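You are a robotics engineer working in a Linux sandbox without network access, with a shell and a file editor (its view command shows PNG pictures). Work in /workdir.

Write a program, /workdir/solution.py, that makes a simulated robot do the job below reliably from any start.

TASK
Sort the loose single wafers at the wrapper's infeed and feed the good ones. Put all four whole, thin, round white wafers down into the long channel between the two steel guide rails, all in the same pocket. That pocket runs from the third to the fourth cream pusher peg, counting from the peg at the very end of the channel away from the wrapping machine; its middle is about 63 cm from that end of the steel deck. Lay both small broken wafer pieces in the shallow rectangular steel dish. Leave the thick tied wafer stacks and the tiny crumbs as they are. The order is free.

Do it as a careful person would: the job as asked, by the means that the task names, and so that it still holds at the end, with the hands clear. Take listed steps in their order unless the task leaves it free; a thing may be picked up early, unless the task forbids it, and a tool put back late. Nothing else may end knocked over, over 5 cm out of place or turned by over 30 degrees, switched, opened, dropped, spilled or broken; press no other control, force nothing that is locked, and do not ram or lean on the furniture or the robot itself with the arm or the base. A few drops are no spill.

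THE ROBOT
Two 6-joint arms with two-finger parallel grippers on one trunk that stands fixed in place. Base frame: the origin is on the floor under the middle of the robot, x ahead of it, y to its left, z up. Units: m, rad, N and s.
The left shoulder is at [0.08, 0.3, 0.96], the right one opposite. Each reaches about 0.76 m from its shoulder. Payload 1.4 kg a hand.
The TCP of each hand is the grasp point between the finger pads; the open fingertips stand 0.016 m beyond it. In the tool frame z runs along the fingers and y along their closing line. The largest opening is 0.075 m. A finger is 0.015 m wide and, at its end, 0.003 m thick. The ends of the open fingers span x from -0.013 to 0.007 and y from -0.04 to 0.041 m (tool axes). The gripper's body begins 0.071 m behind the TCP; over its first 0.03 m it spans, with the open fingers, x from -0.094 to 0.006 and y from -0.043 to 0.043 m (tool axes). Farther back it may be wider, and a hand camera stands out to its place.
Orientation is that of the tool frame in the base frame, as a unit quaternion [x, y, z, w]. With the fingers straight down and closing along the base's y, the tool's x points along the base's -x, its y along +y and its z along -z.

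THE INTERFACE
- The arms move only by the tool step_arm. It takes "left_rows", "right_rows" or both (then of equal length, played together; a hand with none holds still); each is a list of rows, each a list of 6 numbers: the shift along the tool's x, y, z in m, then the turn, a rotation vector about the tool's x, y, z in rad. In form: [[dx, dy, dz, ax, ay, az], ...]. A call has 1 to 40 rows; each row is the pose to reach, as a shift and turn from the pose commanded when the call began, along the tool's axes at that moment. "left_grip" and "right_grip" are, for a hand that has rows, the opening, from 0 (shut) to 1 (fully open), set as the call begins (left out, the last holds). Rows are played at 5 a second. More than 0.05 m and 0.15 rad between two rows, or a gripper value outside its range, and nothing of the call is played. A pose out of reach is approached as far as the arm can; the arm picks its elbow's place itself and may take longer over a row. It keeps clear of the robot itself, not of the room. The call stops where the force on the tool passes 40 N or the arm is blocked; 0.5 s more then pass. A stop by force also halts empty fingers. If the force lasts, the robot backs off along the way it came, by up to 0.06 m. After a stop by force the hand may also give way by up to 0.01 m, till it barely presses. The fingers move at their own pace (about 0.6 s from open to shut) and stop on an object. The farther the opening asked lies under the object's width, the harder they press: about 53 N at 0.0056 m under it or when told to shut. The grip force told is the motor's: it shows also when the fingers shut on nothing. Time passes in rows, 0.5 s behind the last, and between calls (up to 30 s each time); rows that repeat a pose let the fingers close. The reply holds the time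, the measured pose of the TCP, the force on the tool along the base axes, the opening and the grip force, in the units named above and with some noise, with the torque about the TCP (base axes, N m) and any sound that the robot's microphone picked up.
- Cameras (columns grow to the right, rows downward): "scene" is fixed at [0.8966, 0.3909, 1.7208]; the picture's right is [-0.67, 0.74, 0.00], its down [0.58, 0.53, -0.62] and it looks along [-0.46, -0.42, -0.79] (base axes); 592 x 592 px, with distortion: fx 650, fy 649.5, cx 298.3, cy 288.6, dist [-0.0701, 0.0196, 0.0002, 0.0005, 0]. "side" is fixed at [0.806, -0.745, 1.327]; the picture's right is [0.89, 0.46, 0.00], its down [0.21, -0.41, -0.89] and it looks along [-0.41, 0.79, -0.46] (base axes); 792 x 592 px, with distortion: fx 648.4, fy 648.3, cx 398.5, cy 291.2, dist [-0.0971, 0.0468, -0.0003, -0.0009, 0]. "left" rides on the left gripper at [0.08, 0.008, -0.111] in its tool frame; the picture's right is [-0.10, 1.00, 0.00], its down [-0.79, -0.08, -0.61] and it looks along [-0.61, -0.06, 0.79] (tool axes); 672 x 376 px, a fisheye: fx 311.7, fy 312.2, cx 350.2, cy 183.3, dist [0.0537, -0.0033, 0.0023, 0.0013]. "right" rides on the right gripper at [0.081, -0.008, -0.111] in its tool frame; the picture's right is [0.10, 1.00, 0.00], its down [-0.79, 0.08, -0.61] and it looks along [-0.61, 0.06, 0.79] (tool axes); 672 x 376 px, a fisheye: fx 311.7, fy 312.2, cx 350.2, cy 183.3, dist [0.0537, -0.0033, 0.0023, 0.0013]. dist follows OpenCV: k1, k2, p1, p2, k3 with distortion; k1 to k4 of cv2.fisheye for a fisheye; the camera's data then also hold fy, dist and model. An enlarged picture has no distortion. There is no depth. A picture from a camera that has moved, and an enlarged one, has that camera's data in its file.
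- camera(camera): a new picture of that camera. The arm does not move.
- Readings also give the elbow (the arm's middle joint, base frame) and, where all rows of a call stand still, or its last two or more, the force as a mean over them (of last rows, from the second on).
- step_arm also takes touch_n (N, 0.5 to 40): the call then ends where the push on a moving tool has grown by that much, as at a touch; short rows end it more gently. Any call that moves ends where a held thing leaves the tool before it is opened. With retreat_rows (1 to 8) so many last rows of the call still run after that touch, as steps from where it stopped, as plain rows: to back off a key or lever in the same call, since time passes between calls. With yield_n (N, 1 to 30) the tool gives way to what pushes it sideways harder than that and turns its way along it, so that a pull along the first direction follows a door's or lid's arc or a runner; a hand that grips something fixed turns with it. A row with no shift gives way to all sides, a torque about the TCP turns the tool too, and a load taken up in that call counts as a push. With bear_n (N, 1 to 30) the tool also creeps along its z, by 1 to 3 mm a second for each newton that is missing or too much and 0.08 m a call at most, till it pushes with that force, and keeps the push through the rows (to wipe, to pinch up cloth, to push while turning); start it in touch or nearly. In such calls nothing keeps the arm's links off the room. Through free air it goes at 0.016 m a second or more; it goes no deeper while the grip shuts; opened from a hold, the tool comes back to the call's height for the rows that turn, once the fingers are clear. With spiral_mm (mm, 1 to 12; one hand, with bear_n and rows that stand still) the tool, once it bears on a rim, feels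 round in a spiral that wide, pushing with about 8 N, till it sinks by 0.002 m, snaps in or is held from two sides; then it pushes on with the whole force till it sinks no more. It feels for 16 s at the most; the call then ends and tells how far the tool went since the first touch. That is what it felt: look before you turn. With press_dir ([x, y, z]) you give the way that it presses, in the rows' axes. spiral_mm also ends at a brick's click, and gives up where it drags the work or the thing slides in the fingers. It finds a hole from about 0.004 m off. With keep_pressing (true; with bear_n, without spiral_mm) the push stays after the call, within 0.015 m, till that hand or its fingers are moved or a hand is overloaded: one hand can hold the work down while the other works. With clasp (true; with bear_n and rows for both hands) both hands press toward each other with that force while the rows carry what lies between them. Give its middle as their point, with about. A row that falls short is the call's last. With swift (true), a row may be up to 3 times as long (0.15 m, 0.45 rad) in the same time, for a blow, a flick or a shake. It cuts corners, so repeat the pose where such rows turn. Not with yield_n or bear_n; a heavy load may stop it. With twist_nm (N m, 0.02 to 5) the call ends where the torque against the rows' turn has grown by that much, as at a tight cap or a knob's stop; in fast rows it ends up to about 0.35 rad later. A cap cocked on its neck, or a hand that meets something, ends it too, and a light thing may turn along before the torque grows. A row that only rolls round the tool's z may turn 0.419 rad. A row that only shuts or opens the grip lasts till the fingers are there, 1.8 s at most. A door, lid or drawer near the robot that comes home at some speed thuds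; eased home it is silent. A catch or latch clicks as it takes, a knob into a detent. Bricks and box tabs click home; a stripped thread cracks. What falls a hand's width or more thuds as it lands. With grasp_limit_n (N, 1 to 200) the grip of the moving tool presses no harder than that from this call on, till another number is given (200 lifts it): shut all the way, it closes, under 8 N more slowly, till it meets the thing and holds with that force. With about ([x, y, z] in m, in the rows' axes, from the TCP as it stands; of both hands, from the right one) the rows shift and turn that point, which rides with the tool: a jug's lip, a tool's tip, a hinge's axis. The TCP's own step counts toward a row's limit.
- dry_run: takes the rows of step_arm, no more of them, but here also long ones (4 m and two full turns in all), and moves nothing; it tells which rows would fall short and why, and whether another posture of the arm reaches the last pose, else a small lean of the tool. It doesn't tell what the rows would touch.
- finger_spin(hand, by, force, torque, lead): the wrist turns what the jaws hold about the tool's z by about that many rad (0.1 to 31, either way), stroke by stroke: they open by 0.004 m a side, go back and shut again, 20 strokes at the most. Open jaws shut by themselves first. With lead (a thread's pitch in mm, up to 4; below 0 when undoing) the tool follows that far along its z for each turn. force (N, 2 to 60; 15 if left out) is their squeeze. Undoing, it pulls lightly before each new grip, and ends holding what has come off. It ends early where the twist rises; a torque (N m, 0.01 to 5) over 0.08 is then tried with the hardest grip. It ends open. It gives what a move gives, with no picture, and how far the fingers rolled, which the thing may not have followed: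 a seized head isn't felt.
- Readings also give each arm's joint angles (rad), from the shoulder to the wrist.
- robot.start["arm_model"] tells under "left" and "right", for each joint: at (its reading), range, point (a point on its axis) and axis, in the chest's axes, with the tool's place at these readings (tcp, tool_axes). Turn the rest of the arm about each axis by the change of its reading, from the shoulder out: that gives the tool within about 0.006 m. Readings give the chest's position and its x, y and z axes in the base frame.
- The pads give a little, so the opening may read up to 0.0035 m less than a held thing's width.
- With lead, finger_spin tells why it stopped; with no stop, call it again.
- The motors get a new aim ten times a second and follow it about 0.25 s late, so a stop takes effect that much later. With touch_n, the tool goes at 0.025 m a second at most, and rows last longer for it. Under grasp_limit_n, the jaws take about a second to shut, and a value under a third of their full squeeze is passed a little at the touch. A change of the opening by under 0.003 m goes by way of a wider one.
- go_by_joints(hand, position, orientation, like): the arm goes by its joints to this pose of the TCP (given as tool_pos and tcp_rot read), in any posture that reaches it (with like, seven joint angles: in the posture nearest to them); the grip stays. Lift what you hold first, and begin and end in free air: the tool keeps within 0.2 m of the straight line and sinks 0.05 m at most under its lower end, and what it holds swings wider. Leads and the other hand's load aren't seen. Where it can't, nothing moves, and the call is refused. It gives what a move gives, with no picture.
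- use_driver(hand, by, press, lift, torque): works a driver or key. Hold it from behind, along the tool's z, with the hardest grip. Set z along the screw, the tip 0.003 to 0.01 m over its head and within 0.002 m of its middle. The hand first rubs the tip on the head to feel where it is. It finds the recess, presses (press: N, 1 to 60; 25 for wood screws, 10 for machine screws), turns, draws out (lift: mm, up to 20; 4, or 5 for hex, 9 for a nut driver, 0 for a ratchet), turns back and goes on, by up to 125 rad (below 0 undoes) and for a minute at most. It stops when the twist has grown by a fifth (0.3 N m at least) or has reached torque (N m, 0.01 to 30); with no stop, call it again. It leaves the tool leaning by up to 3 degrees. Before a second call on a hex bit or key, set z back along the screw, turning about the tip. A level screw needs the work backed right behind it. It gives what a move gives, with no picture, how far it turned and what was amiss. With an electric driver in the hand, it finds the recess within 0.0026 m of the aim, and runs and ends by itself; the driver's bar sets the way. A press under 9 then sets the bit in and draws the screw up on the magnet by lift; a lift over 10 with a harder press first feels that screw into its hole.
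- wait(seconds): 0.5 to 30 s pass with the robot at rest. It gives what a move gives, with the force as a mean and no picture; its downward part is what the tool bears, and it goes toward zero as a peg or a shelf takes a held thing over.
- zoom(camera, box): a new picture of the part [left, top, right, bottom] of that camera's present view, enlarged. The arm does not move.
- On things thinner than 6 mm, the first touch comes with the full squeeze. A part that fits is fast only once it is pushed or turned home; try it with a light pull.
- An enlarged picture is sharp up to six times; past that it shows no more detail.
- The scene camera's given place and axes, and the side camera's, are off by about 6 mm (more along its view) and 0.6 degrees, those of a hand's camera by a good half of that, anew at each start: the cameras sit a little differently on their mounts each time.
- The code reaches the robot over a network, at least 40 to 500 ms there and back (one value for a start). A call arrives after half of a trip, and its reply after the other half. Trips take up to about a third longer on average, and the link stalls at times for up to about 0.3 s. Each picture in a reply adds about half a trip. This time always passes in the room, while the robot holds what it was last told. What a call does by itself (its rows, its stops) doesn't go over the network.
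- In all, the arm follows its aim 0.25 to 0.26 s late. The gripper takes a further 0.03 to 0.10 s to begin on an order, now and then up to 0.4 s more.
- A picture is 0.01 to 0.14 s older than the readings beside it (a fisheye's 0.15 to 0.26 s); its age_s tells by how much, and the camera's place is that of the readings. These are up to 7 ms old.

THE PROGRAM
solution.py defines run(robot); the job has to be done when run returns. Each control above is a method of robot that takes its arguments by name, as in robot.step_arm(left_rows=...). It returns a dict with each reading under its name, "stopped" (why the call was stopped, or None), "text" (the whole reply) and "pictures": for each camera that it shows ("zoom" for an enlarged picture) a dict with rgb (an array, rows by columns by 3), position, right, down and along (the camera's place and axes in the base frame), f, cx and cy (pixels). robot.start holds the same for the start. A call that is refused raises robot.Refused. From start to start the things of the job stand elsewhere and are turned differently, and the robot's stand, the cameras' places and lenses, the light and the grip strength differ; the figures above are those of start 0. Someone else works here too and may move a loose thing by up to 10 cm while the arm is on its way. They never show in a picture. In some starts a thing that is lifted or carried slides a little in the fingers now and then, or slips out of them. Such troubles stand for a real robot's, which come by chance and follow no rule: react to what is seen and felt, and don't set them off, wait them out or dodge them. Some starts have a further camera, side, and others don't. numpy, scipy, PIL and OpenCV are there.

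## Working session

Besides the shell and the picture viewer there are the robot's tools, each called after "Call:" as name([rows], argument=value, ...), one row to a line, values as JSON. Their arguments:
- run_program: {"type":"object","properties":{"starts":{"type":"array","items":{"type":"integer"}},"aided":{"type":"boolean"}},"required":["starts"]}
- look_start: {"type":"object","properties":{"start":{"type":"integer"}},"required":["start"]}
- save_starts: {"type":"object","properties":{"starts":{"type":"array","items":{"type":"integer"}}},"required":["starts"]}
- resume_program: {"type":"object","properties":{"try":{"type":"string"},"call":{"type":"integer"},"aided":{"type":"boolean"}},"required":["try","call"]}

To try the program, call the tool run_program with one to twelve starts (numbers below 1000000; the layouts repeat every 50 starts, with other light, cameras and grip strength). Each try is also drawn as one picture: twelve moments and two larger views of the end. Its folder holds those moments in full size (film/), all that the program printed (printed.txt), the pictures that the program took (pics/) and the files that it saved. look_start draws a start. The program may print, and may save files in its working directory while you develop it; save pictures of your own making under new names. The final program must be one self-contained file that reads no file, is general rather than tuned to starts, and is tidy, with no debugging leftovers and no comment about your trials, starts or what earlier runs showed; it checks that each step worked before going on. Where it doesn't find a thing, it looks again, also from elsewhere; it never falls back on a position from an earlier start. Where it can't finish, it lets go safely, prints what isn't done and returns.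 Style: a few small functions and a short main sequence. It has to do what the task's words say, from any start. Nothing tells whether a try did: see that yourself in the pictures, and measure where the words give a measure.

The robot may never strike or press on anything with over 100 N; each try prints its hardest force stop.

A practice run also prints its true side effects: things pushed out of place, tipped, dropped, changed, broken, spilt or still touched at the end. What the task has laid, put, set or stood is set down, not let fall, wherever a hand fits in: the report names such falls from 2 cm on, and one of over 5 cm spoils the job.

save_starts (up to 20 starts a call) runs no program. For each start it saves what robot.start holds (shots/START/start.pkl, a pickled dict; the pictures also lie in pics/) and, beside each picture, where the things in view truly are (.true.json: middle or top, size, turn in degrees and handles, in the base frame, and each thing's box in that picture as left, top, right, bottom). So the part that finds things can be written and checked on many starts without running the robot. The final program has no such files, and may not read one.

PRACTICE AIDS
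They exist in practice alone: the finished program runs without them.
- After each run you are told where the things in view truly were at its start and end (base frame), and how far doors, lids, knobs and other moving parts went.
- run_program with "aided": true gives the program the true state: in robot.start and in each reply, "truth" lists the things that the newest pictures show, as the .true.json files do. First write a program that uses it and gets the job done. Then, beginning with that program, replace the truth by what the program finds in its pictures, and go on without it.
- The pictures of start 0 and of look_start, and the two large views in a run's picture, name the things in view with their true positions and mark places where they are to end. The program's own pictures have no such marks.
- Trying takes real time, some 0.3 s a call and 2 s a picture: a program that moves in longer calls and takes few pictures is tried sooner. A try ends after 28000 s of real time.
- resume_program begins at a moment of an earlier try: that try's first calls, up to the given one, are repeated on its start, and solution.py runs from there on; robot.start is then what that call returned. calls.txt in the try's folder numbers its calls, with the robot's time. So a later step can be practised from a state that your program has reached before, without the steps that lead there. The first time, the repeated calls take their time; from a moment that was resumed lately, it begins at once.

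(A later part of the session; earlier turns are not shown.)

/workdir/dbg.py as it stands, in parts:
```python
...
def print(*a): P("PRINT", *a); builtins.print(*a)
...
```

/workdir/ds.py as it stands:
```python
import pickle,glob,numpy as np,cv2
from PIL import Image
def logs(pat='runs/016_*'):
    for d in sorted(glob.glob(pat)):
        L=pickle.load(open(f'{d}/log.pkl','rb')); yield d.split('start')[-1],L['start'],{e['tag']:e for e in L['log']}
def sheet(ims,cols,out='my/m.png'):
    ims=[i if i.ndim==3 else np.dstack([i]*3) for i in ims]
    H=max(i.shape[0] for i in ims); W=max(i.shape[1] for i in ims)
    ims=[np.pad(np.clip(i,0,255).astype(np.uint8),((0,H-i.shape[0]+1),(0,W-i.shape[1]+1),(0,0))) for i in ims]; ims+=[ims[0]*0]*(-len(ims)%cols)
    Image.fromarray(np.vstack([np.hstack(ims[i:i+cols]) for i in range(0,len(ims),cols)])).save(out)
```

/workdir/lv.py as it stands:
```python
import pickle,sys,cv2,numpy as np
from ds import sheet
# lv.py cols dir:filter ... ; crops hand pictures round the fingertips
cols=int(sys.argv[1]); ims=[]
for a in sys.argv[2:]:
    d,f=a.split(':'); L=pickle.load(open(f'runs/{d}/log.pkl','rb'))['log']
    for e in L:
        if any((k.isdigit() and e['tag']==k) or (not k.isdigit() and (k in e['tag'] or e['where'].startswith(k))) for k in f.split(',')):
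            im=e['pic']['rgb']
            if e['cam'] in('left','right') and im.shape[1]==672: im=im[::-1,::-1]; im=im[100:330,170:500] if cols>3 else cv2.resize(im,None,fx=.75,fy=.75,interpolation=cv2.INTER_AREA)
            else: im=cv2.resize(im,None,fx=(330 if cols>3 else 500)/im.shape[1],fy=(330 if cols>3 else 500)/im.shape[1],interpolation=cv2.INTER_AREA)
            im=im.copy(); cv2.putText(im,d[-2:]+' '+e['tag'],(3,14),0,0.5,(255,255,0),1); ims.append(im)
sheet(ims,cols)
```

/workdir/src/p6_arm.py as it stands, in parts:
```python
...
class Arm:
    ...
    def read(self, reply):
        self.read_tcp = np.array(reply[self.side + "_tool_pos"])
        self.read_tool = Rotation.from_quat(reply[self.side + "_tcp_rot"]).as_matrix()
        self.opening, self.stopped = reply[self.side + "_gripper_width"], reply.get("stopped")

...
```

```bash
cd /workdir && grep DRY runs/032_start12/out.txt | cut -c1-420 | head -3;  grep -h LOOK runs/032_*/out.txt | cut -c1-80; python3 lv.py 3 032_start12:A,B,C,P,Q,R 032_start24:A,B,C,P,Q,R
```

```text
DRY 50 0.905 model 0 right hand would fall short: row 1, 2, 3, 4, 5, 6, 7, 8, 9, 10, 11, 12, 13, 14, 15, 16, 17, 18, 19, 20, 21, 22, 23, 24, 25, 26, 27, 28, 29, 30 (row 1: the arm is stretched; short by 0.057 m and 0.017 rad; no clear posture reaches the last pose from here)
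DRY 50 0.92 model 0 right hand would fall short: row 1, 2, 3, 4, 5, 6, 7, 8, 9, 10, 11, 12, 13, 14, 15, 16, 17, 18, 19, 20, 21, 22, 23, 24, 25, 26, 27, 28, 29, 30 (row 1: the arm is stretched; short by 0.064 m and 0.035 rad; no clear posture reaches the last pose from here)
DRY 56 0.905 model 0.717 right hand would fall short: row 9, 10, 11, 12, 13, 14, 15, 16, 17, 18, 19, 20, 21, 22, 23, 24, 25, 26, 27, 28, 29, 30 (row 9: the arm is stretched; short by 0.004 m and 0.0 rad; no clear posture reaches the last pose from here)
  5 LOOK r _run err[0.0 0.0 4.3] [ 2.5 -0.6 -1. ] mount[-0.9 -4.2 -0.6] seen [56
 20 LOOK r _run err[0.1 -0.8 4.6] [ 2.6 -0.6 -0.9] mount[-0.9 -3.9 -0.6] seen [5
  5 LOOK r _run err[0.0 0.0 -0.2] [ 3.   3.5 -1.1] mount[3.9 0.6 -1.8] seen [553
 21 LOOK r _run err[0.5 0.4 -2.1] [ 3.   3.7 -0.9] mount[4.2 0.6 -2.1] seen [553
  5 LOOK r _run err[0.0 -0.0 11.2] [-2.5 -6.1  0.9] mount[7.5 -0.9 -4.5] seen [5
 22 LOOK r _run err[0.5 0.2 9.9] [-2.5 -6.   1.1] mount[7.2 -0.9 -4.5] seen [554
  5 LOOK r _run err[0.0 -0.0 -2.1] [ 2.5  3.2 -0.9] mount[0.9 0.3 -1.8] seen [44
 20 LOOK r _run err[-0.1 -0.3 -2.0] [ 2.7  3.2 -0.9] mount[0.9 0.3 -1.2] seen [4
  5 LOOK r _run err[0.0 -0.0 6.7] [-1.1 -4.3  0.4] mount[0.3 1.8 3.9] seen [456.
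 20 LOOK r _run err[0.5 -0.1 5.8] [-1.1 -4.2  0.3] mount[0.3 2.1 4.2] seen [456.
  5 LOOK r _run err[0.0 0.0 -4.0] [ 3.5  5.5 -1.3] mount[-3.9 3.9 12.3] seen [45
 20 LOOK r _run err[0.9 0.6 -6.4] [ 3.6  5.7 -1.2] mount[-3.3 3.9 11.4] seen [45
```

View /workdir/my/m.png

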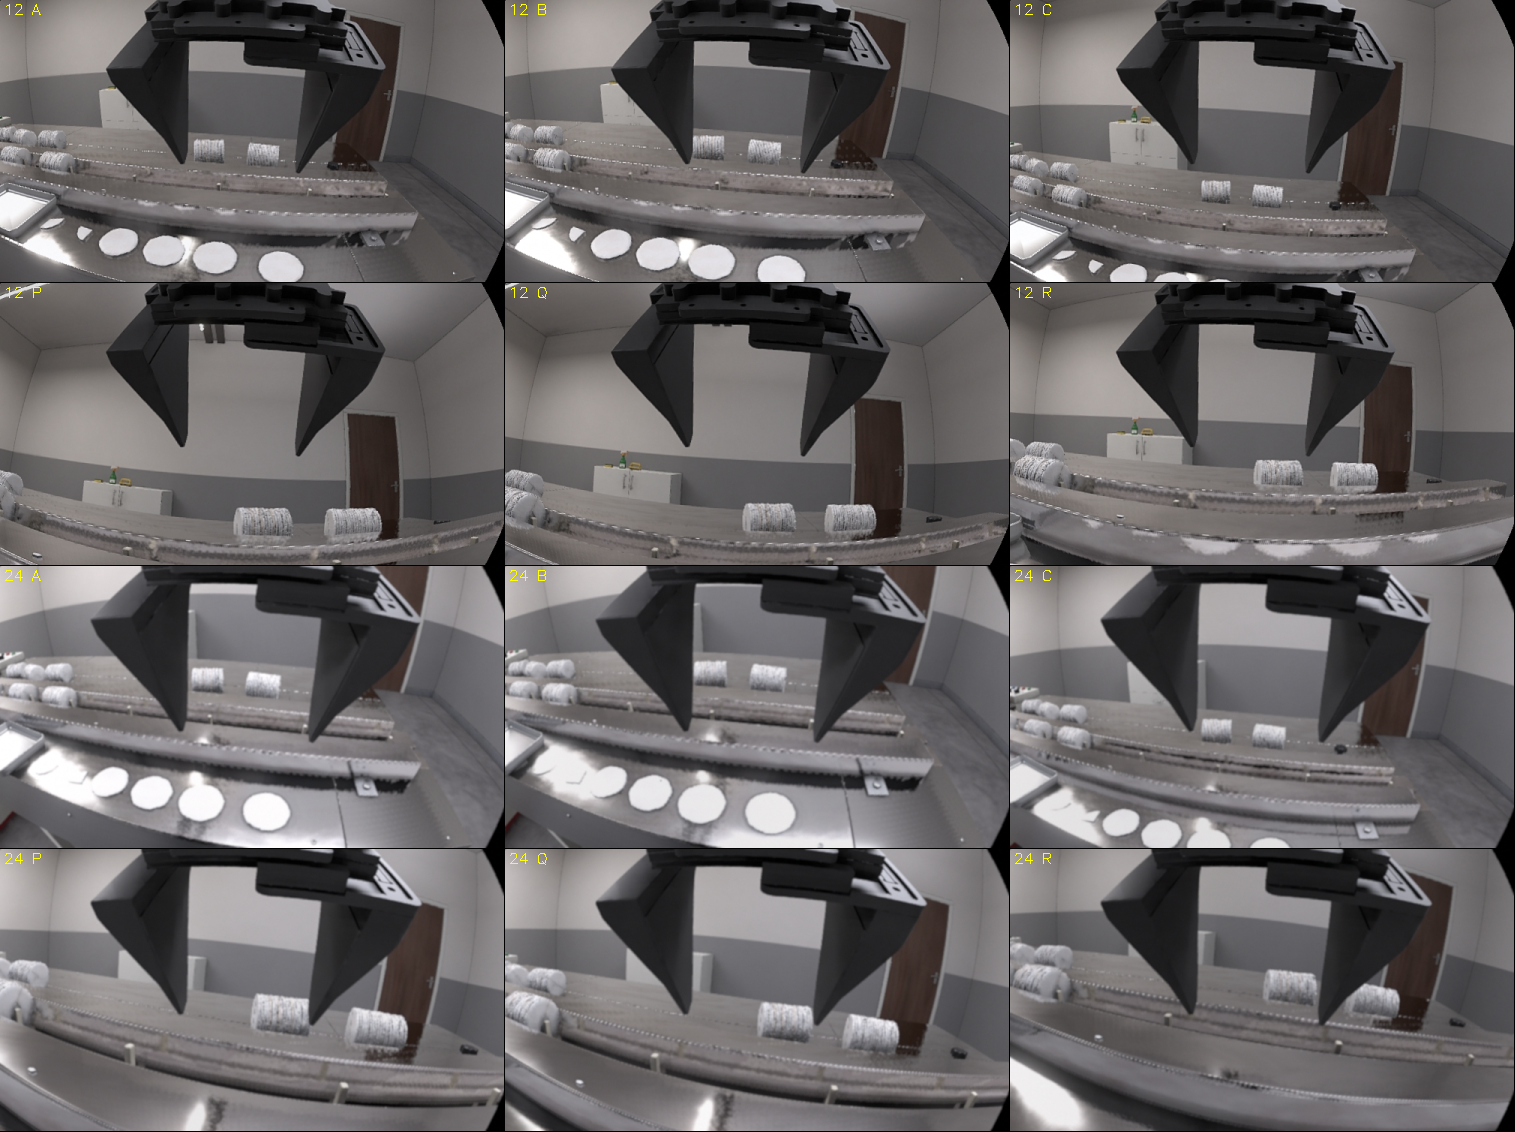

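```bash
cd /workdir && grep DRY runs/032_start12/out.txt | sed -E 's/right hand would fall short: row ([0-9]+),[0-9, ]*/first \1 /' | cut -c1-130; grep -h 'rise_to' runs/032_start12/out.txt runs/032_start24/out.txt | cut -c1-90
```

```text
DRY 50 0.905 model 0 first 1 (row 1: the arm is stretched; short by 0.057 m and 0.017 rad; no clear posture reaches the last pose 
DRY 50 0.92 model 0 first 1 (row 1: the arm is stretched; short by 0.064 m and 0.035 rad; no clear posture reaches the last pose f
DRY 56 0.905 model 0.717 first 9 (row 9: the arm is stretched; short by 0.004 m and 0.0 rad; no clear posture reaches the last pos
DRY 56 0.92 model 0 first 6 (row 6: the arm is stretched; short by 0.004 m and 0.0 rad; no clear posture reaches the last pose fro
DRY 62 0.905 model 0.741 first 20 (row 20: the arm is stretched; short by 0.004 m and 0.0 rad; no clear posture reaches the last p
DRY 62 0.92 model 0.737 first 19 (row 19: the arm is stretched; short by 0.005 m and 0.0 rad; no clear posture reaches the last po
DRY 68 0.905 model 0.763 every row is in reach
DRY 68 0.92 model 0.761 right hand would fall short: row 30 (row 30: the arm is stretched; short by 0.004 m and 0.0 rad; no clear 
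1 r move<rise_to by[-6 0 187] [394.3 -303.2 1057.2] y-0 t19 r0.0 w75.0 F[-1 0 -3]   
2 l move<rise_to by[-6 0 183] [390.6 303.5 1055.7] y0 t19 r0.2 w75.2 F[-1 0 -3]   
3 r move<rise_to by[20 103 3] [411.9 -200.6 1063.9] y0 t21 r0.1 w75.0 F[-3 -2 -3]   
6 r move<rise_to by[-1 -49 45] [416.5 -246.5 1114.9] y0 t33 r0.3 w75.0 F[0 1 -1]   
9 r move<rise_to by[29 -3 -15] [441.9 -252.2 1108.6] y-0 t32 r-0.1 w75.0 F[-2 1 1]   
12 r move<rise_to by[-51 2 61] [397.8 -250.7 1164.0] y0 t42 r-0.2 w75.0 F[-3 -2 -7]   
15 r move<rise_to by[80 1 -83] [473.3 -248.9 1088.6] y-0 t31 r-0.1 w75.0 F[3 2 5]   
19 r move<rise_to by[-55 49 -26] [418.2 -197.6 1050.0] y0 t22 r0.2 w75.0 F[1 0 -2]   
20 r move<rise_to by[-4 -2 10] [414.7 -200.6 1062.5] y-0 t24 r-0.0 w75.0 F[2 -1 0]   
23 r move<rise_to by[263 127 -66] [690.8 -77.6 1007.8] y-0 t67 r0.3 w75.0 F[9 5 4]   
26 r move<rise_to by[-40 4 24] [652.2 -72.7 1016.9] y0 t61 r-1.0 w75.0 F[8 4 1]   
27 r move<rise_to by[-2 0 13] [648.9 -73.5 1032.7] y-0 t62 r0.0 w75.0 F[-1 0 -2]   
30 r move<rise_to by[-26 1 -31] [619.6 -73.0 1013.2] y-0 t54 r0.3 w75.0 F[4 2 2]   
31 r move<rise_to by[1 0 -13] [618.3 -72.4 1003.1] y0 t53 r0.3 w75.0 F[-3 -2 -1]   
42 r move<rise_to by[-214 -230 69] [395.5 -303.5 1045.9] y-0 t18 r-0.2 w75.0 F[-2 0 -5]   
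43 r move<rise_to by[-2 1 14] [397.3 -302.1 1065.8] y0 t21 r0.2 w75.0 F[-1 0 -2]   
1 r move<rise_to by[-6 0 195] [301.1 -301.3 1058.2] y-0 t19 r0.0 w74.9 F[0 0 -2]   
2 l move<rise_to by[-6 0 193] [300.0 301.7 1057.5] y0 t19 r0.1 w75.0 F[1 -1 -1]   
3 r move<rise_to by[19 101 2] [317.7 -196.7 1061.0] y0 t21 r0.3 w74.9 F[-3 -2 -3]   
6 r move<rise_to by[2 -53 63] [324.0 -247.7 1117.2] y-0 t22 r-0.6 w74.9 F[0 2 -2]   
9 r move<rise_to by[27 -3 -17] [345.5 -253.5 1103.2] y0 t20 r-0.2 w74.9 F[-3 1 -4]   
12 r move<rise_to by[-50 3 66] [306.0 -251.6 1167.7] y-0 t34 r0.4 w74.9 F[0 -1 -2]   
15 r move<rise_to by[79 2 -88] [382.7 -247.3 1085.4] y-0 t21 r-0.1 w74.9 F[-3 1 -4]   
18 r move<rise_to by[-62 47 -26] [316.8 -201.8 1059.5] y0 t19 r0.0 w74.9 F[3 0 4]   
21 r move<rise_to by[266 178 -58] [594.1 -21.5 1013.0] y-0 t43 r1.5 w74.9 F[-12 -8 -6]   
22 r move<rise_to by[-4 -1 -13] [587.4 -24.0 987.1] y0 t40 r-1.3 w74.9 F[4 2 1]   
23 r move<rise_to by[2 1 13] [589.6 -23.1 999.4] y0 t41 r-0.4 w74.9 F[4 1 2]   
26 r move<rise_to by[-39 0 31] [549.0 -23.7 1028.8] y0 t40 r-0.0 w74.9 F[-1 -1 0]   
29 r move<rise_to by[-28 1 -29] [521.8 -22.9 995.6] y-1 t35 r-0.5 w74.9 F[8 5 4]   
32 r move<rise_to by[-217 -277 65] [302.0 -299.7 1059.9] y0 t21 r0.6 w74.9 F[2 1 2]   
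```

```bash
cd /workdir && cat > trx.py <<'EOF'
import sys,re,glob,numpy as np
# per start: pitch error, change of (true wafer - believed tip) from pick pose -> tilted -> over channel, and against the felt frame
for d in sorted(sum([glob.glob(f'runs/{r}_*') for r in sys.argv[1:]],[])):
    L=open(d+'/out.txt').read().split('\n'); err={}; rows=[]; felt=None; cur=None
    m=re.search(r"pocket', \[(\S+), (\S+),",L[0]); px=float(m.group(1))*1e3
    for l in L:
        m=re.search(r'LOOK (\w) .*?err\[(.*?)\] \[(.*?)\] mount\[(.*?)\]',l)
        if m: err[m.group(1)]=[np.array(g.split(),float) for g in m.groups()[1:]]
        m=re.search(r'^POCKET.*err \[(.*?)\] \[(.*?)\]',l)
        if m: err['r'][:2]=[np.array(g.split(),float) for g in m.groups()]
        if l.startswith('CHANNEL'): felt=float(l.split()[2]); e0=dict(err)
        m=re.match(r'\d+ (\w) move<lay_wafer by\[.*?\] \[(.*?)\] y\S+ t(\d+) .* w7[0-3]\S* F\[.*?\] (.*)',l)
        if m:
            s=[np.array(x.split(),float) for x in re.findall(r's\[(.*?)\]',m.group(4))]
            if not s: continue
            s=min(s,key=lambda v:np.linalg.norm(v)); p=np.array(m.group(2).split(),float); t=float(m.group(3)); side=m.group(1)
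            if cur is None: cur={}; rows.append(cur)
            k='a' if t<48 else 'b' if p[0]<px-100 else 'c' if p[2]>945 else 'd'
            cur[k]=(s,t)
        if l.startswith('NOTE away') or l.startswith('PRINT'): cur=None
    rows=[r for r in rows if len(r)==4]
    if not rows: continue
    M=lambda k:np.mean([r[k][0] for r in rows],0)[[0,2]]; T=lambda k:np.mean([r[k][1] for r in rows])
    print(d[5:].ljust(12),side,int(px),'pitch %4.1f'%e0[side][1][1],'mz %5.1f'%e0[side][2][2],'t%2.0f>%2.0f'%(T('a'),T('d')),'a',M('a').round(),'b-a',(M('b')-M('a')).round(),'c-b',(M('c')-M('b')).round(),'d',M('d').round(),'xerr %.1f'%(M('d')[0]+felt-px),'sd %.1f'%np.std([r['d'][0][0] for r in rows]))
EOF
python3 trx.py 023 029 030 031
```

```text
023_start4   r 750 pitch -1.2 mz   0.6 t33>63 a [3. 1.] b-a [-3.  3.] c-b [-1. -0.] d [-1.  3.] xerr 1.4 sd 1.6
023_start5   r 750 pitch  3.4 mz   2.4 t40>71 a [ 6. -8.] b-a [ 3. -3.] c-b [-3. -1.] d [  7. -10.] xerr 5.1 sd 1.1
023_start6   r 750 pitch  0.0 mz   2.1 t32>62 a [ 3. -1.] b-a [-2.  2.] c-b [-1. -1.] d [0. 1.] xerr 2.2 sd 1.5
029_start0   r 750 pitch  0.4 mz   0.6 t30>61 a [ 1. -2.] b-a [-2.  0.] c-b [-1. -1.] d [-1. -4.] xerr -0.1 sd 1.0
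029_start1   r 650 pitch  2.1 mz  -4.5 t25>56 a [4. 0.] b-a [-0. -2.] c-b [-2. -1.] d [ 2. -3.] xerr 0.4 sd 0.7
029_start10  l 750 pitch  0.5 mz  -0.9 t34>64 a [ 5. -1.] b-a [-0.  0.] c-b [-1. -1.] d [ 3. -1.] xerr 0.5 sd 0.7
029_start2   r 650 pitch  2.8 mz  -1.5 t25>56 a [ 1. -2.] b-a [ 2. -4.] c-b [-1. -1.] d [ 2. -7.] xerr 0.2 sd 0.1
029_start3   r 650 pitch -1.3 mz   6.0 t25>55 a [-0. -1.] b-a [-3.  2.] c-b [-0.  0.] d [-4.  1.] xerr -1.1 sd 0.0
029_start7   r 650 pitch -0.3 mz  -1.8 t25>55 a [ 3. -1.] b-a [-3.  3.] c-b [-1. -0.] d [-1.  1.] xerr 1.4 sd 0.6
029_start8   r 650 pitch  1.7 mz  -2.1 t25>56 a [ 1. -3.] b-a [ 2. -4.] c-b [-2. -0.] d [ 2. -6.] xerr 0.1 sd 0.0
029_start9   r 750 pitch  3.2 mz  -9.0 t28>59 a [ 1. -4.] b-a [ 2. -4.] c-b [-2. -2.] d [ 1. -9.] xerr -0.6 sd 1.4
030_start1   r 650 pitch  2.1 mz  -5.1 t25>56 a [ 3. -0.] b-a [-0. -3.] c-b [-2. -1.] d [ 1. -4.] xerr -0.7 sd 0.4
030_start10  l 750 pitch  0.7 mz  -0.3 t34>65 a [ 7. -1.] b-a [-1.  1.] c-b [-1. -1.] d [ 5. -2.] xerr 1.4 sd 0.8
030_start3   r 650 pitch -1.3 mz   6.0 t25>55 a [ 1. -1.] b-a [-4.  2.] c-b [-1. -1.] d [-3.  1.] xerr 0.2 sd 1.9
030_start9   r 750 pitch  2.9 mz  -9.0 t28>59 a [ 1. -3.] b-a [ 2. -4.] c-b [-2. -2.] d [ 0. -8.] xerr -1.4 sd 0.6
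031_start11  l 750 pitch -0.1 mz  -1.2 t36>66 a [-5.  1.] b-a [-2. -0.] c-b [-2. -1.] d [-7.  1.] xerr -3.7 sd 0.6
031_start12  r 750 pitch -6.4 mz  -4.5 t41>71 a [-5.  4.] b-a [-8. 12.] c-b [-13.  -4.] d [-28.  11.] xerr -17.7 sd 2.2
031_start13  r 650 pitch -2.2 mz   4.8 t26>55 a [-2. -2.] b-a [-4.  4.] c-b [0. 0.] d [-5.  2.] xerr -0.6 sd 0.2
031_start14  r 650 pitch -0.7 mz  -2.4 t26>55 a [2. 1.] b-a [-3.  2.] c-b [-1. -1.] d [-2.  3.] xerr 0.6 sd 1.6
031_start15  r 750 pitch  1.1 mz  -0.6 t32>62 a [ 1. -3.] b-a [ 1. -1.] c-b [-0.  1.] d [ 1. -4.] xerr -0.1 sd 1.3
031_start16  r 650 pitch  0.8 mz  -1.8 t25>55 a [5. 2.] b-a [-2. -0.] c-b [-3. -1.] d [1. 0.] xerr -0.5 sd 0.4
031_start17  r 650 pitch  3.3 mz  -1.5 t25>56 a [ 3. -4.] b-a [ 2. -5.] c-b [-2. -1.] d [ 5. -8.] xerr -0.3 sd 0.4
031_start18  l 750 pitch  0.6 mz  -1.8 t34>65 a [ 6. -4.] b-a [ 3. -3.] c-b [-0. -1.] d [ 7. -8.] xerr 1.0 sd 1.9
031_start19  r 650 pitch -4.0 mz   4.5 t26>55 a [-1. -1.] b-a [-5.  6.] c-b [-2. -0.] d [-8.  6.] xerr -0.8 sd 0.7
031_start24  r 650 pitch  5.9 mz  11.7 t25>57 a [ 5. -5.] b-a [ 4. -7.] c-b [-3. -2.] d [  8. -11.] xerr 0.4 sd 0.7
```

```bash
cd /workdir && ls && cat build.sh && wc -l src/*.py && cat src/p0_head.py src/p1_*.py src/p2_*.py
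```

```text
base.py
build.sh
cam.py
dbg.py
dr.py
ds.py
e1.py
e10.py
e11.py
e12.py
e13.py
e2.py
e3.py
e4.py
e5.py
e6.py
e7.py
e8.py
e9.py
final.py
fitcam.py
gt.pkl
k2.py
kin.py
lib0.py
lm.py
lv.py
mdl.py
mont.py
my
outl.pkl
pics
pl.py
pz.py
reach.py
runs
shots
sm.py
solution.py
src
start0
t1.py
t2.py
t3.py
t4.py
t5.py
tf.py
tfe.py
tfo.py
tk.py
tl.py
tp.py
tpg.py
tpl.py
tpp.py
tq.py
tr.py
trel.py
trx.py
ts.py
tw.py
tw2.py
tw3.py
tz.py
tz2.py
#!/bin/bash
cd /workdir; cat src/p*.py > final.py; cat final.py dbg.py $1 > solution.py; python3 -c "import ast;ast.parse(open('solution.py').read())"; wc -l final.py
   41 src/p0_head.py
  141 src/p1_see.py
   35 src/p2_pegs.py
   18 src/p3_mount.py
   62 src/p4_things.py
   36 src/p5_fit.py
  151 src/p6_arm.py
  345 src/p7_job.py
  829 total
"""Sorts the loose wafers at the wrapper's infeed: whole ones into the pocket, broken ones into the dish."""
import itertools

import cv2
import numpy as np
from scipy import ndimage
from scipy.optimize import least_squares
from scipy.spatial.transform import Rotation

# Sizes of the machine and of the goods (m).
DECK = 0.88
RAIL_TOP = 0.925
RAIL_OUTER, RAIL_INNER = 0.111, 0.042   # the near rail's edges, from the middle of the channel
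DECK_FRONT = 0.275                      # the deck's front edge, from the middle of the channel
PEG_TOP, PEG_PITCH = 0.914, 0.215
POCKET_FROM_END = 0.63
SHORT_OF_MIDDLE = 0.007                 # let go there, a slanting wafer falls flat without catching the far rail
RADIUS, THICKNESS = 0.037, 0.004
DISH_HALF, DISH_RIM, DISH_FLOOR = np.array([0.073, 0.108]), 0.905, 0.883
WAFERS, PIECES, RETRIES = 4, 2, 8

# The hand: its largest opening, the lower corner of its fingertips in the tool's axes, and its forces (N).
OPEN, TIP, TIP_ROUNDING = 0.075, np.array([0.007, 0.0, 0.016]), 0.001
OPEN_FORCE, WAFER_FORCE, PIECE_FORCE, TOUCH_FORCE = 40, 22, 12, 2
# How far an arm's error (m, rad) may lie from zero at first, and later from what it was at the last look.
FIRST_DOUBT = np.array([0.008] * 3 + [0.06] * 3)
LATER_DOUBT = np.array([0.003, 0.003, 0.004] + [0.012] * 3)

UP = np.array([0.0, 0.0, 1.0])
RIM = RADIUS * np.array([[np.cos(angle), np.sin(angle), 0] for angle in np.radians(np.arange(0, 360, 0.5))])
SPOKES = RIM[::15] / RADIUS


def turn(vector):
    return Rotation.from_rotvec(vector).as_matrix()


def length(vector):
    return np.linalg.norm(vector, axis=-1)


# ---------------------------------------------------------------- seeing

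class View:
    """A picture together with its lens and the place that it was taken from."""

    def __init__(self, picture):
        self.picture = picture
        self.rgb = np.asarray(picture["rgb"], np.float32)
        self.grey = self.rgb.mean(2)
        self.origin = np.array(picture["position"], float)
        self.axes = np.array([picture["right"], picture["down"], picture["along"]], float).T

    def pixels(self, points):
        lens = self.picture
        x, y, z = np.moveaxis((points - self.origin) @ self.axes, -1, 0)
        off, z = np.hypot(x, y) + 1e-9, np.maximum(z, 1e-3)
        if lens.get("model") == "fisheye":
            angle = np.arctan2(off, z)
            scale = angle * np.polyval([*lens["dist"][::-1], 1], angle ** 2) / off
        else:
            k1, k2 = lens.get("dist", (0, 0))[:2]
            scale = np.polyval([k2, k1, 1], np.minimum(off / z, 1.2) ** 2) / z
        return np.stack([lens["f"] * scale * x + lens["cx"], lens.get("fy", lens["f"]) * scale * y + lens["cy"]], -1)

    def sees(self, points):
        uv = self.pixels(points)
        return np.all((uv > 2) & (uv < np.array(self.grey.shape[::-1]) - 3), -1)

    def sample(self, points, image=None):
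        """The picture's values at a two-dimensional array of points of the room."""
        u, v = np.moveaxis(self.pixels(points).astype(np.float32), -1, 0)
        return cv2.remap(self.grey if image is None else image, u, v, cv2.INTER_CUBIC, borderMode=cv2.BORDER_REPLICATE)


class HandView(View):
    """A hand camera's picture, whose place can be corrected for the arm's error."""

    def __init__(self, picture, tcp, tool):
        super().__init__(picture)
        self.tcp, self.tool, self.given = tcp, tool, (self.origin, self.axes)

    def correct(self, error, mount):
        lean = turn(self.tool @ error[3:])
        self.origin = self.tcp + error[:3] + lean @ (self.given[0] + self.tool @ mount - self.tcp)
        self.axes = lean @ self.given[1]
        return self

    def rays(self, points):
        return (points - self.origin) @ self.axes

    def land(self, rays, z):
        """Where rays, in the camera's axes, meet the height z."""
        rays = rays @ self.axes.T
        return self.origin + rays * ((z - self.origin[2]) / rays[..., 2:])


def grid(low, high, z, step):
    """Points of a level plane, x along the rows and y along the columns."""
    x, y = np.meshgrid(np.arange(low[0], high[0], step), np.arange(low[1], high[1], step), indexing="ij")
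    return np.stack([x, y, np.full_like(x, z)], -1)


def peaks(score, size, least, most):
    """Indices of the highest local maxima, best first."""
    found = np.argwhere((score == ndimage.maximum_filter(score, size)) & (score > least))
    return sorted(map(tuple, found), key=lambda at: -score[at])[:most]


def apex(score, at):
    """Where a peak lies between the cells of its grid."""
    around = np.pad(score, 1, "edge")[at[0]:at[0] + 3, at[1]:at[1] + 3]
    return np.array([(c - a) / (2 * (2 * b - a - c) + 1e-6) for a, b, c in (around[:, 1], around[1])])


def trace_rim(view, middle, slack):
    """Sharp bright-to-dark edges about a wafer's radius from a point, with their noise in metres."""
    radii = np.arange(RADIUS - slack, RADIUS + slack, 0.00025)
    rim = middle + RADIUS * SPOKES
    ahead, aside = (view.pixels(rim + 0.001 * way) - view.pixels(rim) for way in (SPOKES, np.cross(UP, SPOKES)))
    pixel = 0.001 * length(aside) / np.abs(ahead[:, 0] * aside[:, 1] - ahead[:, 1] * aside[:, 0])
    points = middle + radii[None, :, None] * SPOKES[:, None]
    step = (1.2 * pixel[:, None] * SPOKES)[:, None]
    inner, outer = view.sample(points - step), view.sample(points + step)
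    face = np.median(view.sample(middle + RADIUS * np.array([0.3, 0.6])[None, :, None] * SPOKES[:, None]))
    drop = np.where(inner > 0.7 * face, inner - outer, 0) / face
    rim = points[np.arange(len(points)), drop.argmax(1)]
    good = (drop.max(1) > 0.1) & view.sees(rim)
    return rim[good], np.hypot(0.4 * pixel[good], 0.0005)


def fit_ellipse(rim, noise, middle):
    """Middle of a slightly warped circle through the rim's points, and which points lie on it."""
    angle = np.arctan2(*(rim - middle)[:, 1::-1].T)
    terms = np.stack([np.cos(angle), np.sin(angle), np.ones_like(angle), np.cos(2 * angle), np.sin(2 * angle)], 1)
    misfit, weight = length(rim - middle) - RADIUS, np.ones(len(rim))
    for _ in range(12):
        shape = np.linalg.solve(terms.T * weight @ terms + np.diag([0.01, 0.01, 0.1, 0.1, 0.1]), terms.T * weight @ misfit)
        error = (misfit - terms @ shape) / noise
        weight = 1 / (1 + (error / 1.5) ** 2)
    return middle + [*shape[:2], 0], np.abs(error) < 2.5


def crispness(view, outline, middle):
    """How sharp a white patch's edge is and how uneven its face; glare and mirror images are soft or blotchy."""
    uv, apart = view.pixels(outline), len(outline) // 50 + 1
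    normal = (np.roll(uv, apart, 0) - np.roll(uv, -apart, 0))[:, ::-1] * [1, -1]
    normal *= np.sign(np.sum(normal * (uv - uv.mean(0)))) / (length(normal)[:, None] + 1e-9)
    across = (uv[:, None] + np.array([-4, -1.5, 1.5, 4])[:, None] * normal[:, None]).astype(np.float32)
    deep, inner, outer, beyond = cv2.remap(view.grey, across, None, cv2.INTER_LINEAR).T
    spots = np.array([0.2, 0.4, 0.6])[:, None, None] * (outline - middle)
    face, spots = view.sample(middle + spots).ravel(), spots.reshape(-1, 3)
    face = face - spots @ np.linalg.lstsq(spots, face - face.mean(), rcond=1e-3)[0]   # less a shadow's even slope
    white = max(np.median(face), 140)
    sharp = np.percentile(inner - outer - np.maximum(outer - beyond, 0) - np.maximum(deep - inner, 0), 30) / white
    return sharp, np.percentile(np.abs(face - white), 90) / white


def find_wafers(view, low, high, z):
    """Whole wafers whose top lies near the height z, each as its middle, its rim's points and their noise."""
    points = grid(np.subtract(low, 0.05), np.add(high, 0.05), z, 0.002)
    slope = np.gradient(ndimage.gaussian_filter(view.sample(points), 1.2))
    slope = slope * view.sees(points) / (np.hypot(*slope) + 4)
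    offset = np.mgrid[-25:26, -25:26] * 0.002
    radius = np.hypot(*offset) + 1e-9
    ring = np.exp(-0.5 * ((radius - RADIUS) / 0.0035) ** 2)
    score = -sum(cv2.filter2D(s, -1, o / radius * ring / ring.sum()) for s, o in zip(slope, offset))
    found = []
    for at in peaks(score, 15, 0.15, 10):
        middle = points[at]
        for slack in (0.012, 0.008):
            rim, noise = trace_rim(view, middle, slack)
            middle, good = fit_ellipse(rim, noise, middle)
        rim, noise = rim[good], noise[good]
        if len(rim) < 27 or np.percentile(noise, 90) > 0.0019 or np.any((middle[:2] < low) | (middle[:2] > high)):
            continue
        sharp, rough = crispness(view, rim, middle)
        if sharp > 0.2 and rough < 0.09 and all(length(middle - other[0]) > 0.04 for other in found):
            found.append((middle, rim, noise))
    return found


def find_pegs(view, low, high):
    """Tops of the first four pusher pegs: cream spots in a row, a pitch apart, from the channel's end on."""
    points = grid(low, high, PEG_TOP, 0.002)
    red, green, blue = np.moveaxis(view.sample(points, view.rgb), -1, 0)
    spot = ndimage.gaussian_filter(1.5 * (red + green) - 2 * blue, 1.3) * view.sees(points)
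    beside = ndimage.maximum_filter(spot, (3, 17))
    spot = spot - np.maximum(np.roll(beside, 15, 1), np.roll(beside, -15, 1))
    spots = [(points[at] + [*(0.002 * apex(spot, at)), 0], spot[at]) for at in peaks(spot, 9, 15, 40)]
    rows = []
    for (second, clear), (fourth, also) in itertools.permutations(spots, 2):
        pitch = (fourth - second) / 2
        if abs(pitch[1] - PEG_PITCH) < 0.015 and abs(pitch[0]) < 0.025:
            # The first peg is still rising out of the slot, so it shows a little nearer.
            firsts = [each for each in spots if length(each[0] - second + pitch + [0.01, -0.01, 0]) < 0.016]
            thirds = [each for each in spots if length(each[0] - second - pitch) < 0.005]
            if firsts and thirds:
                strength = np.prod([firsts[0][1], clear, thirds[0][1], also])
                rows.append((strength, np.array([firsts[0][0], second, thirds[0][0], fourth])))
    for _, pegs in sorted(rows, key=lambda row: -row[0]):
        if abs(length(pegs[2:].mean(0) - channel_end(view, pegs)) - POCKET_FROM_END) < 0.09:
            return pegs
    return None


def channel_end(view, pegs):
    """Where the lengthwise edges of the rails cease, along the row of pegs and away from the machine."""
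    along = (pegs[1] - pegs[3]) / length(pegs[1] - pegs[3])
    line = pegs[3] + np.arange(0, 1.1, 0.005)[:, None] * along
    points = line[:, None] + np.arange(-0.07, 0.07, 0.002)[:, None] * np.cross(along, UP)
    light = ndimage.gaussian_filter(np.log(view.sample(points).clip(0) + 10), (3, 0.7))
    edges = np.abs(np.diff(light, axis=1)).mean(1)
    plain = (edges < 0.3 * np.median(edges[:90])) & view.sees(line)
    return line[plain.argmax()]
```

```bash
cd /workdir && cat src/p3_*.py src/p4_*.py src/p5_*.py
```

```text
def find_mount(views):
    """How far a hand's camera sits from its given place (tool axes), from the outline of the open fingertips."""
    outline = [(x, 0.0375, 0.016, 0, -1, 0) for x in np.linspace(-0.003, 0.006, 8)]
    outline += [(0.007, y, 0.016, 1, 0, 0) for y in (0.0385, 0.039, 0.0395)]
    outline += [(0.007, 0.0405 + 0.14 * s, 0.016 - s, 0.5, 0.8, 0) for s in np.linspace(0.002, 0.024, 10)]
    outline = np.concatenate([outline, np.multiply(outline, [1, -1, 1] * 2)])
    view = views[-1].correct(np.zeros(6), np.zeros(3))
    light = np.mean([np.log(each.grey + 10) for each in views], 0)
    best = np.zeros(3)
    for step, blur in ((0.0012, 0.0011), (0.0003, 0.0006)):
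        shifts = best + step * np.mgrid[-10:11, -10:11, -12:13].reshape(3, -1).T
        edge = outline[:, :3] - shifts[:, None]
        outer, inner = (view.sample(view.tcp + (edge + side * blur * outline[:, 3:]) @ view.tool.T, light)
                        for side in (1, -1))
        best = shifts[np.tanh((outer - inner) / 0.5).sum(1).argmax()]
    return best


def find_pieces(view, low, high, z):
    """Broken pieces: plain white convex patches of a fitting size with a sharp edge all round, best first."""
    step = 0.0007
    points = grid(low, high, z, step)
    grey = view.sample(points) * view.sees(points)
    found = []
    for level in np.arange(90, 250, 8):
        for contour in cv2.findContours((grey > level).astype(np.uint8), cv2.RETR_LIST, cv2.CHAIN_APPROX_NONE)[0]:
            area = cv2.contourArea(contour)
            if not 0.0006 < area * step ** 2 < 0.0014 or area < 0.88 * cv2.contourArea(cv2.convexHull(contour)):
                continue
            outline = points[contour[:, 0, 1], contour[:, 0, 0]]
            middle = outline.mean(0)
            sharp, rough = crispness(view, outline, middle)
            if sharp > 0.2 and rough < 0.05 and length(outline - middle).max() < 0.04:
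                found.append((sharp, middle, outline))
    found.sort(key=lambda piece: -piece[0])
    return [piece[1:] for i, piece in enumerate(found) if all(length(piece[1] - other[1]) > 0.018 for other in found[:i])]


def find_apex(outline):
    """Where a piece's two straight edges meet: the corner from which the most of its outline is equally far."""
    spans = length(outline[:, None] - outline)
    corner = outline[(spans > spans.max(1, keepdims=True) - 0.005).sum(1).argmax()]
    return outline[np.argsort(outline @ (corner - outline.mean(0)))[-3:]].mean(0)


def find_dish(view, low, high):
    """Middle and yaw of the dish, the rectangle whose sides best follow bright lines in the picture, or None."""
    step, best, least = 0.002, None, 0.45
    for yaw in np.radians(np.arange(-30, 31, 2)):
        middle = np.append(np.add(low, high) / 2, 0)
        reach = np.subtract(high, low) / 2 + 0.13
        points = middle + grid(-reach, reach, DISH_RIM, step) @ turn(yaw * UP).T
        light = np.log(view.sample(points).clip(0) + 20)
        rows, columns = np.round(DISH_HALF / step).astype(int)
        sides = []
        for axis, (away, along) in enumerate(((rows, columns), (columns, rows))):
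            line = light - np.maximum(np.roll(light, 2, axis), np.roll(light, -2, axis))
            line = ndimage.maximum_filter1d(np.tanh(line / 0.15), 3, axis) * view.sees(points)
            line = ndimage.uniform_filter1d(line, 2 * along - 14, 1 - axis)
            sides += [np.roll(line, away, axis), np.roll(line, -away, axis)]
        score = np.sort(sides, 0)[:3].mean(0) * np.all((points[..., :2] > low) & (points[..., :2] < high), -1)
        if score.max() > least:
            best, least = (points.reshape(-1, 3)[score.argmax()], yaw), score.max()
    return best


def follow(view, outline, z):
    """A known outline at the height z, shifted to where it best lies on bright-to-dark edges, or None."""
    outline = outline * [1, 1, 0] + z * UP
    points = outline[::len(outline) // 48]
    inward = np.cross(UP, np.roll(points, 1, 0) - np.roll(points, -1, 0))
    inward *= np.sign(np.sum(inward * (points.mean(0) - points))) / length(inward)[:, None]
    near = np.sum(inward * (points - view.origin), 1) > 0.04   # here the lower edge shows as well
    points, inward = np.concatenate([points, points[near] - THICKNESS * UP]), np.concatenate([inward, inward[near]])
    shifts = grid((-0.014, -0.014), (0.014, 0.014), 0, 0.0005).reshape(-1, 1, 3)
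    inner, outer = (view.sample(points + shifts + side * 0.001 * inward) for side in (1, -1))
    score = np.tanh((inner - outer) / 25).mean(1)
    return outline + shifts[score.argmax()] if score.max() > 0.35 else None


def lenient(misfit, usual):
    """Shrinks a group of misfits that is far over the usual size, so that one bad sighting pulls little."""
    size = np.mean((misfit / usual) ** 2) + 1e-9
    return misfit * np.sqrt(np.log1p(size) / size)


def fit_error(arm, view, wafers, known=(), pegs=None):
    """Adjusts the arm's error until the wafers' rims are level circles of the right size at their known places
    and the pegs, given as (view, tops), stand a pitch apart along y. Returns the corrected wafers and pegs."""
    trust = [1 if not known or index in dict(known) else 0.05 for index in range(len(wafers))]
    rims = [(view.rays(rim), 2 * noise / share, middle[2]) for (middle, rim, noise), share in zip(wafers, trust)]
    peg_rays = pegs[0].rays(pegs[1][1:]) if pegs else None

    def tops(error):
        return pegs[0].correct(error, arm.mount).land(peg_rays, PEG_TOP)

    def misfit(values):
        error, middles = values[:6], values[6:].reshape(-1, 2)
        view.correct(error, arm.mount)
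        terms = [(error - arm.prior) / arm.doubt]
        for (rays, noise, z), middle in zip(rims, middles):
            terms.append(lenient((length(view.land(rays, z)[:, :2] - middle) - RADIUS) / noise, 0.5))
        for index, place in known:
            terms.append(lenient((middles[index] - place[:2]) / 0.0012, 1.4))
        if pegs:
            row = tops(error)[:, :2] - np.outer(range(3), [0, PEG_PITCH])
            terms.append((row - row.mean(0)).ravel() / 0.001)
        return np.concatenate(terms)

    values = least_squares(misfit, np.concatenate([arm.error] + [wafer[0][:2] for wafer in wafers]), x_scale=0.01).x
    arm.error = values[:6]
    view.correct(arm.error, arm.mount)
    middles = [np.append(middle, rim[2]) for middle, rim in zip(values[6:].reshape(-1, 2), rims)]
    return middles, tops(arm.error) if pegs else None
```

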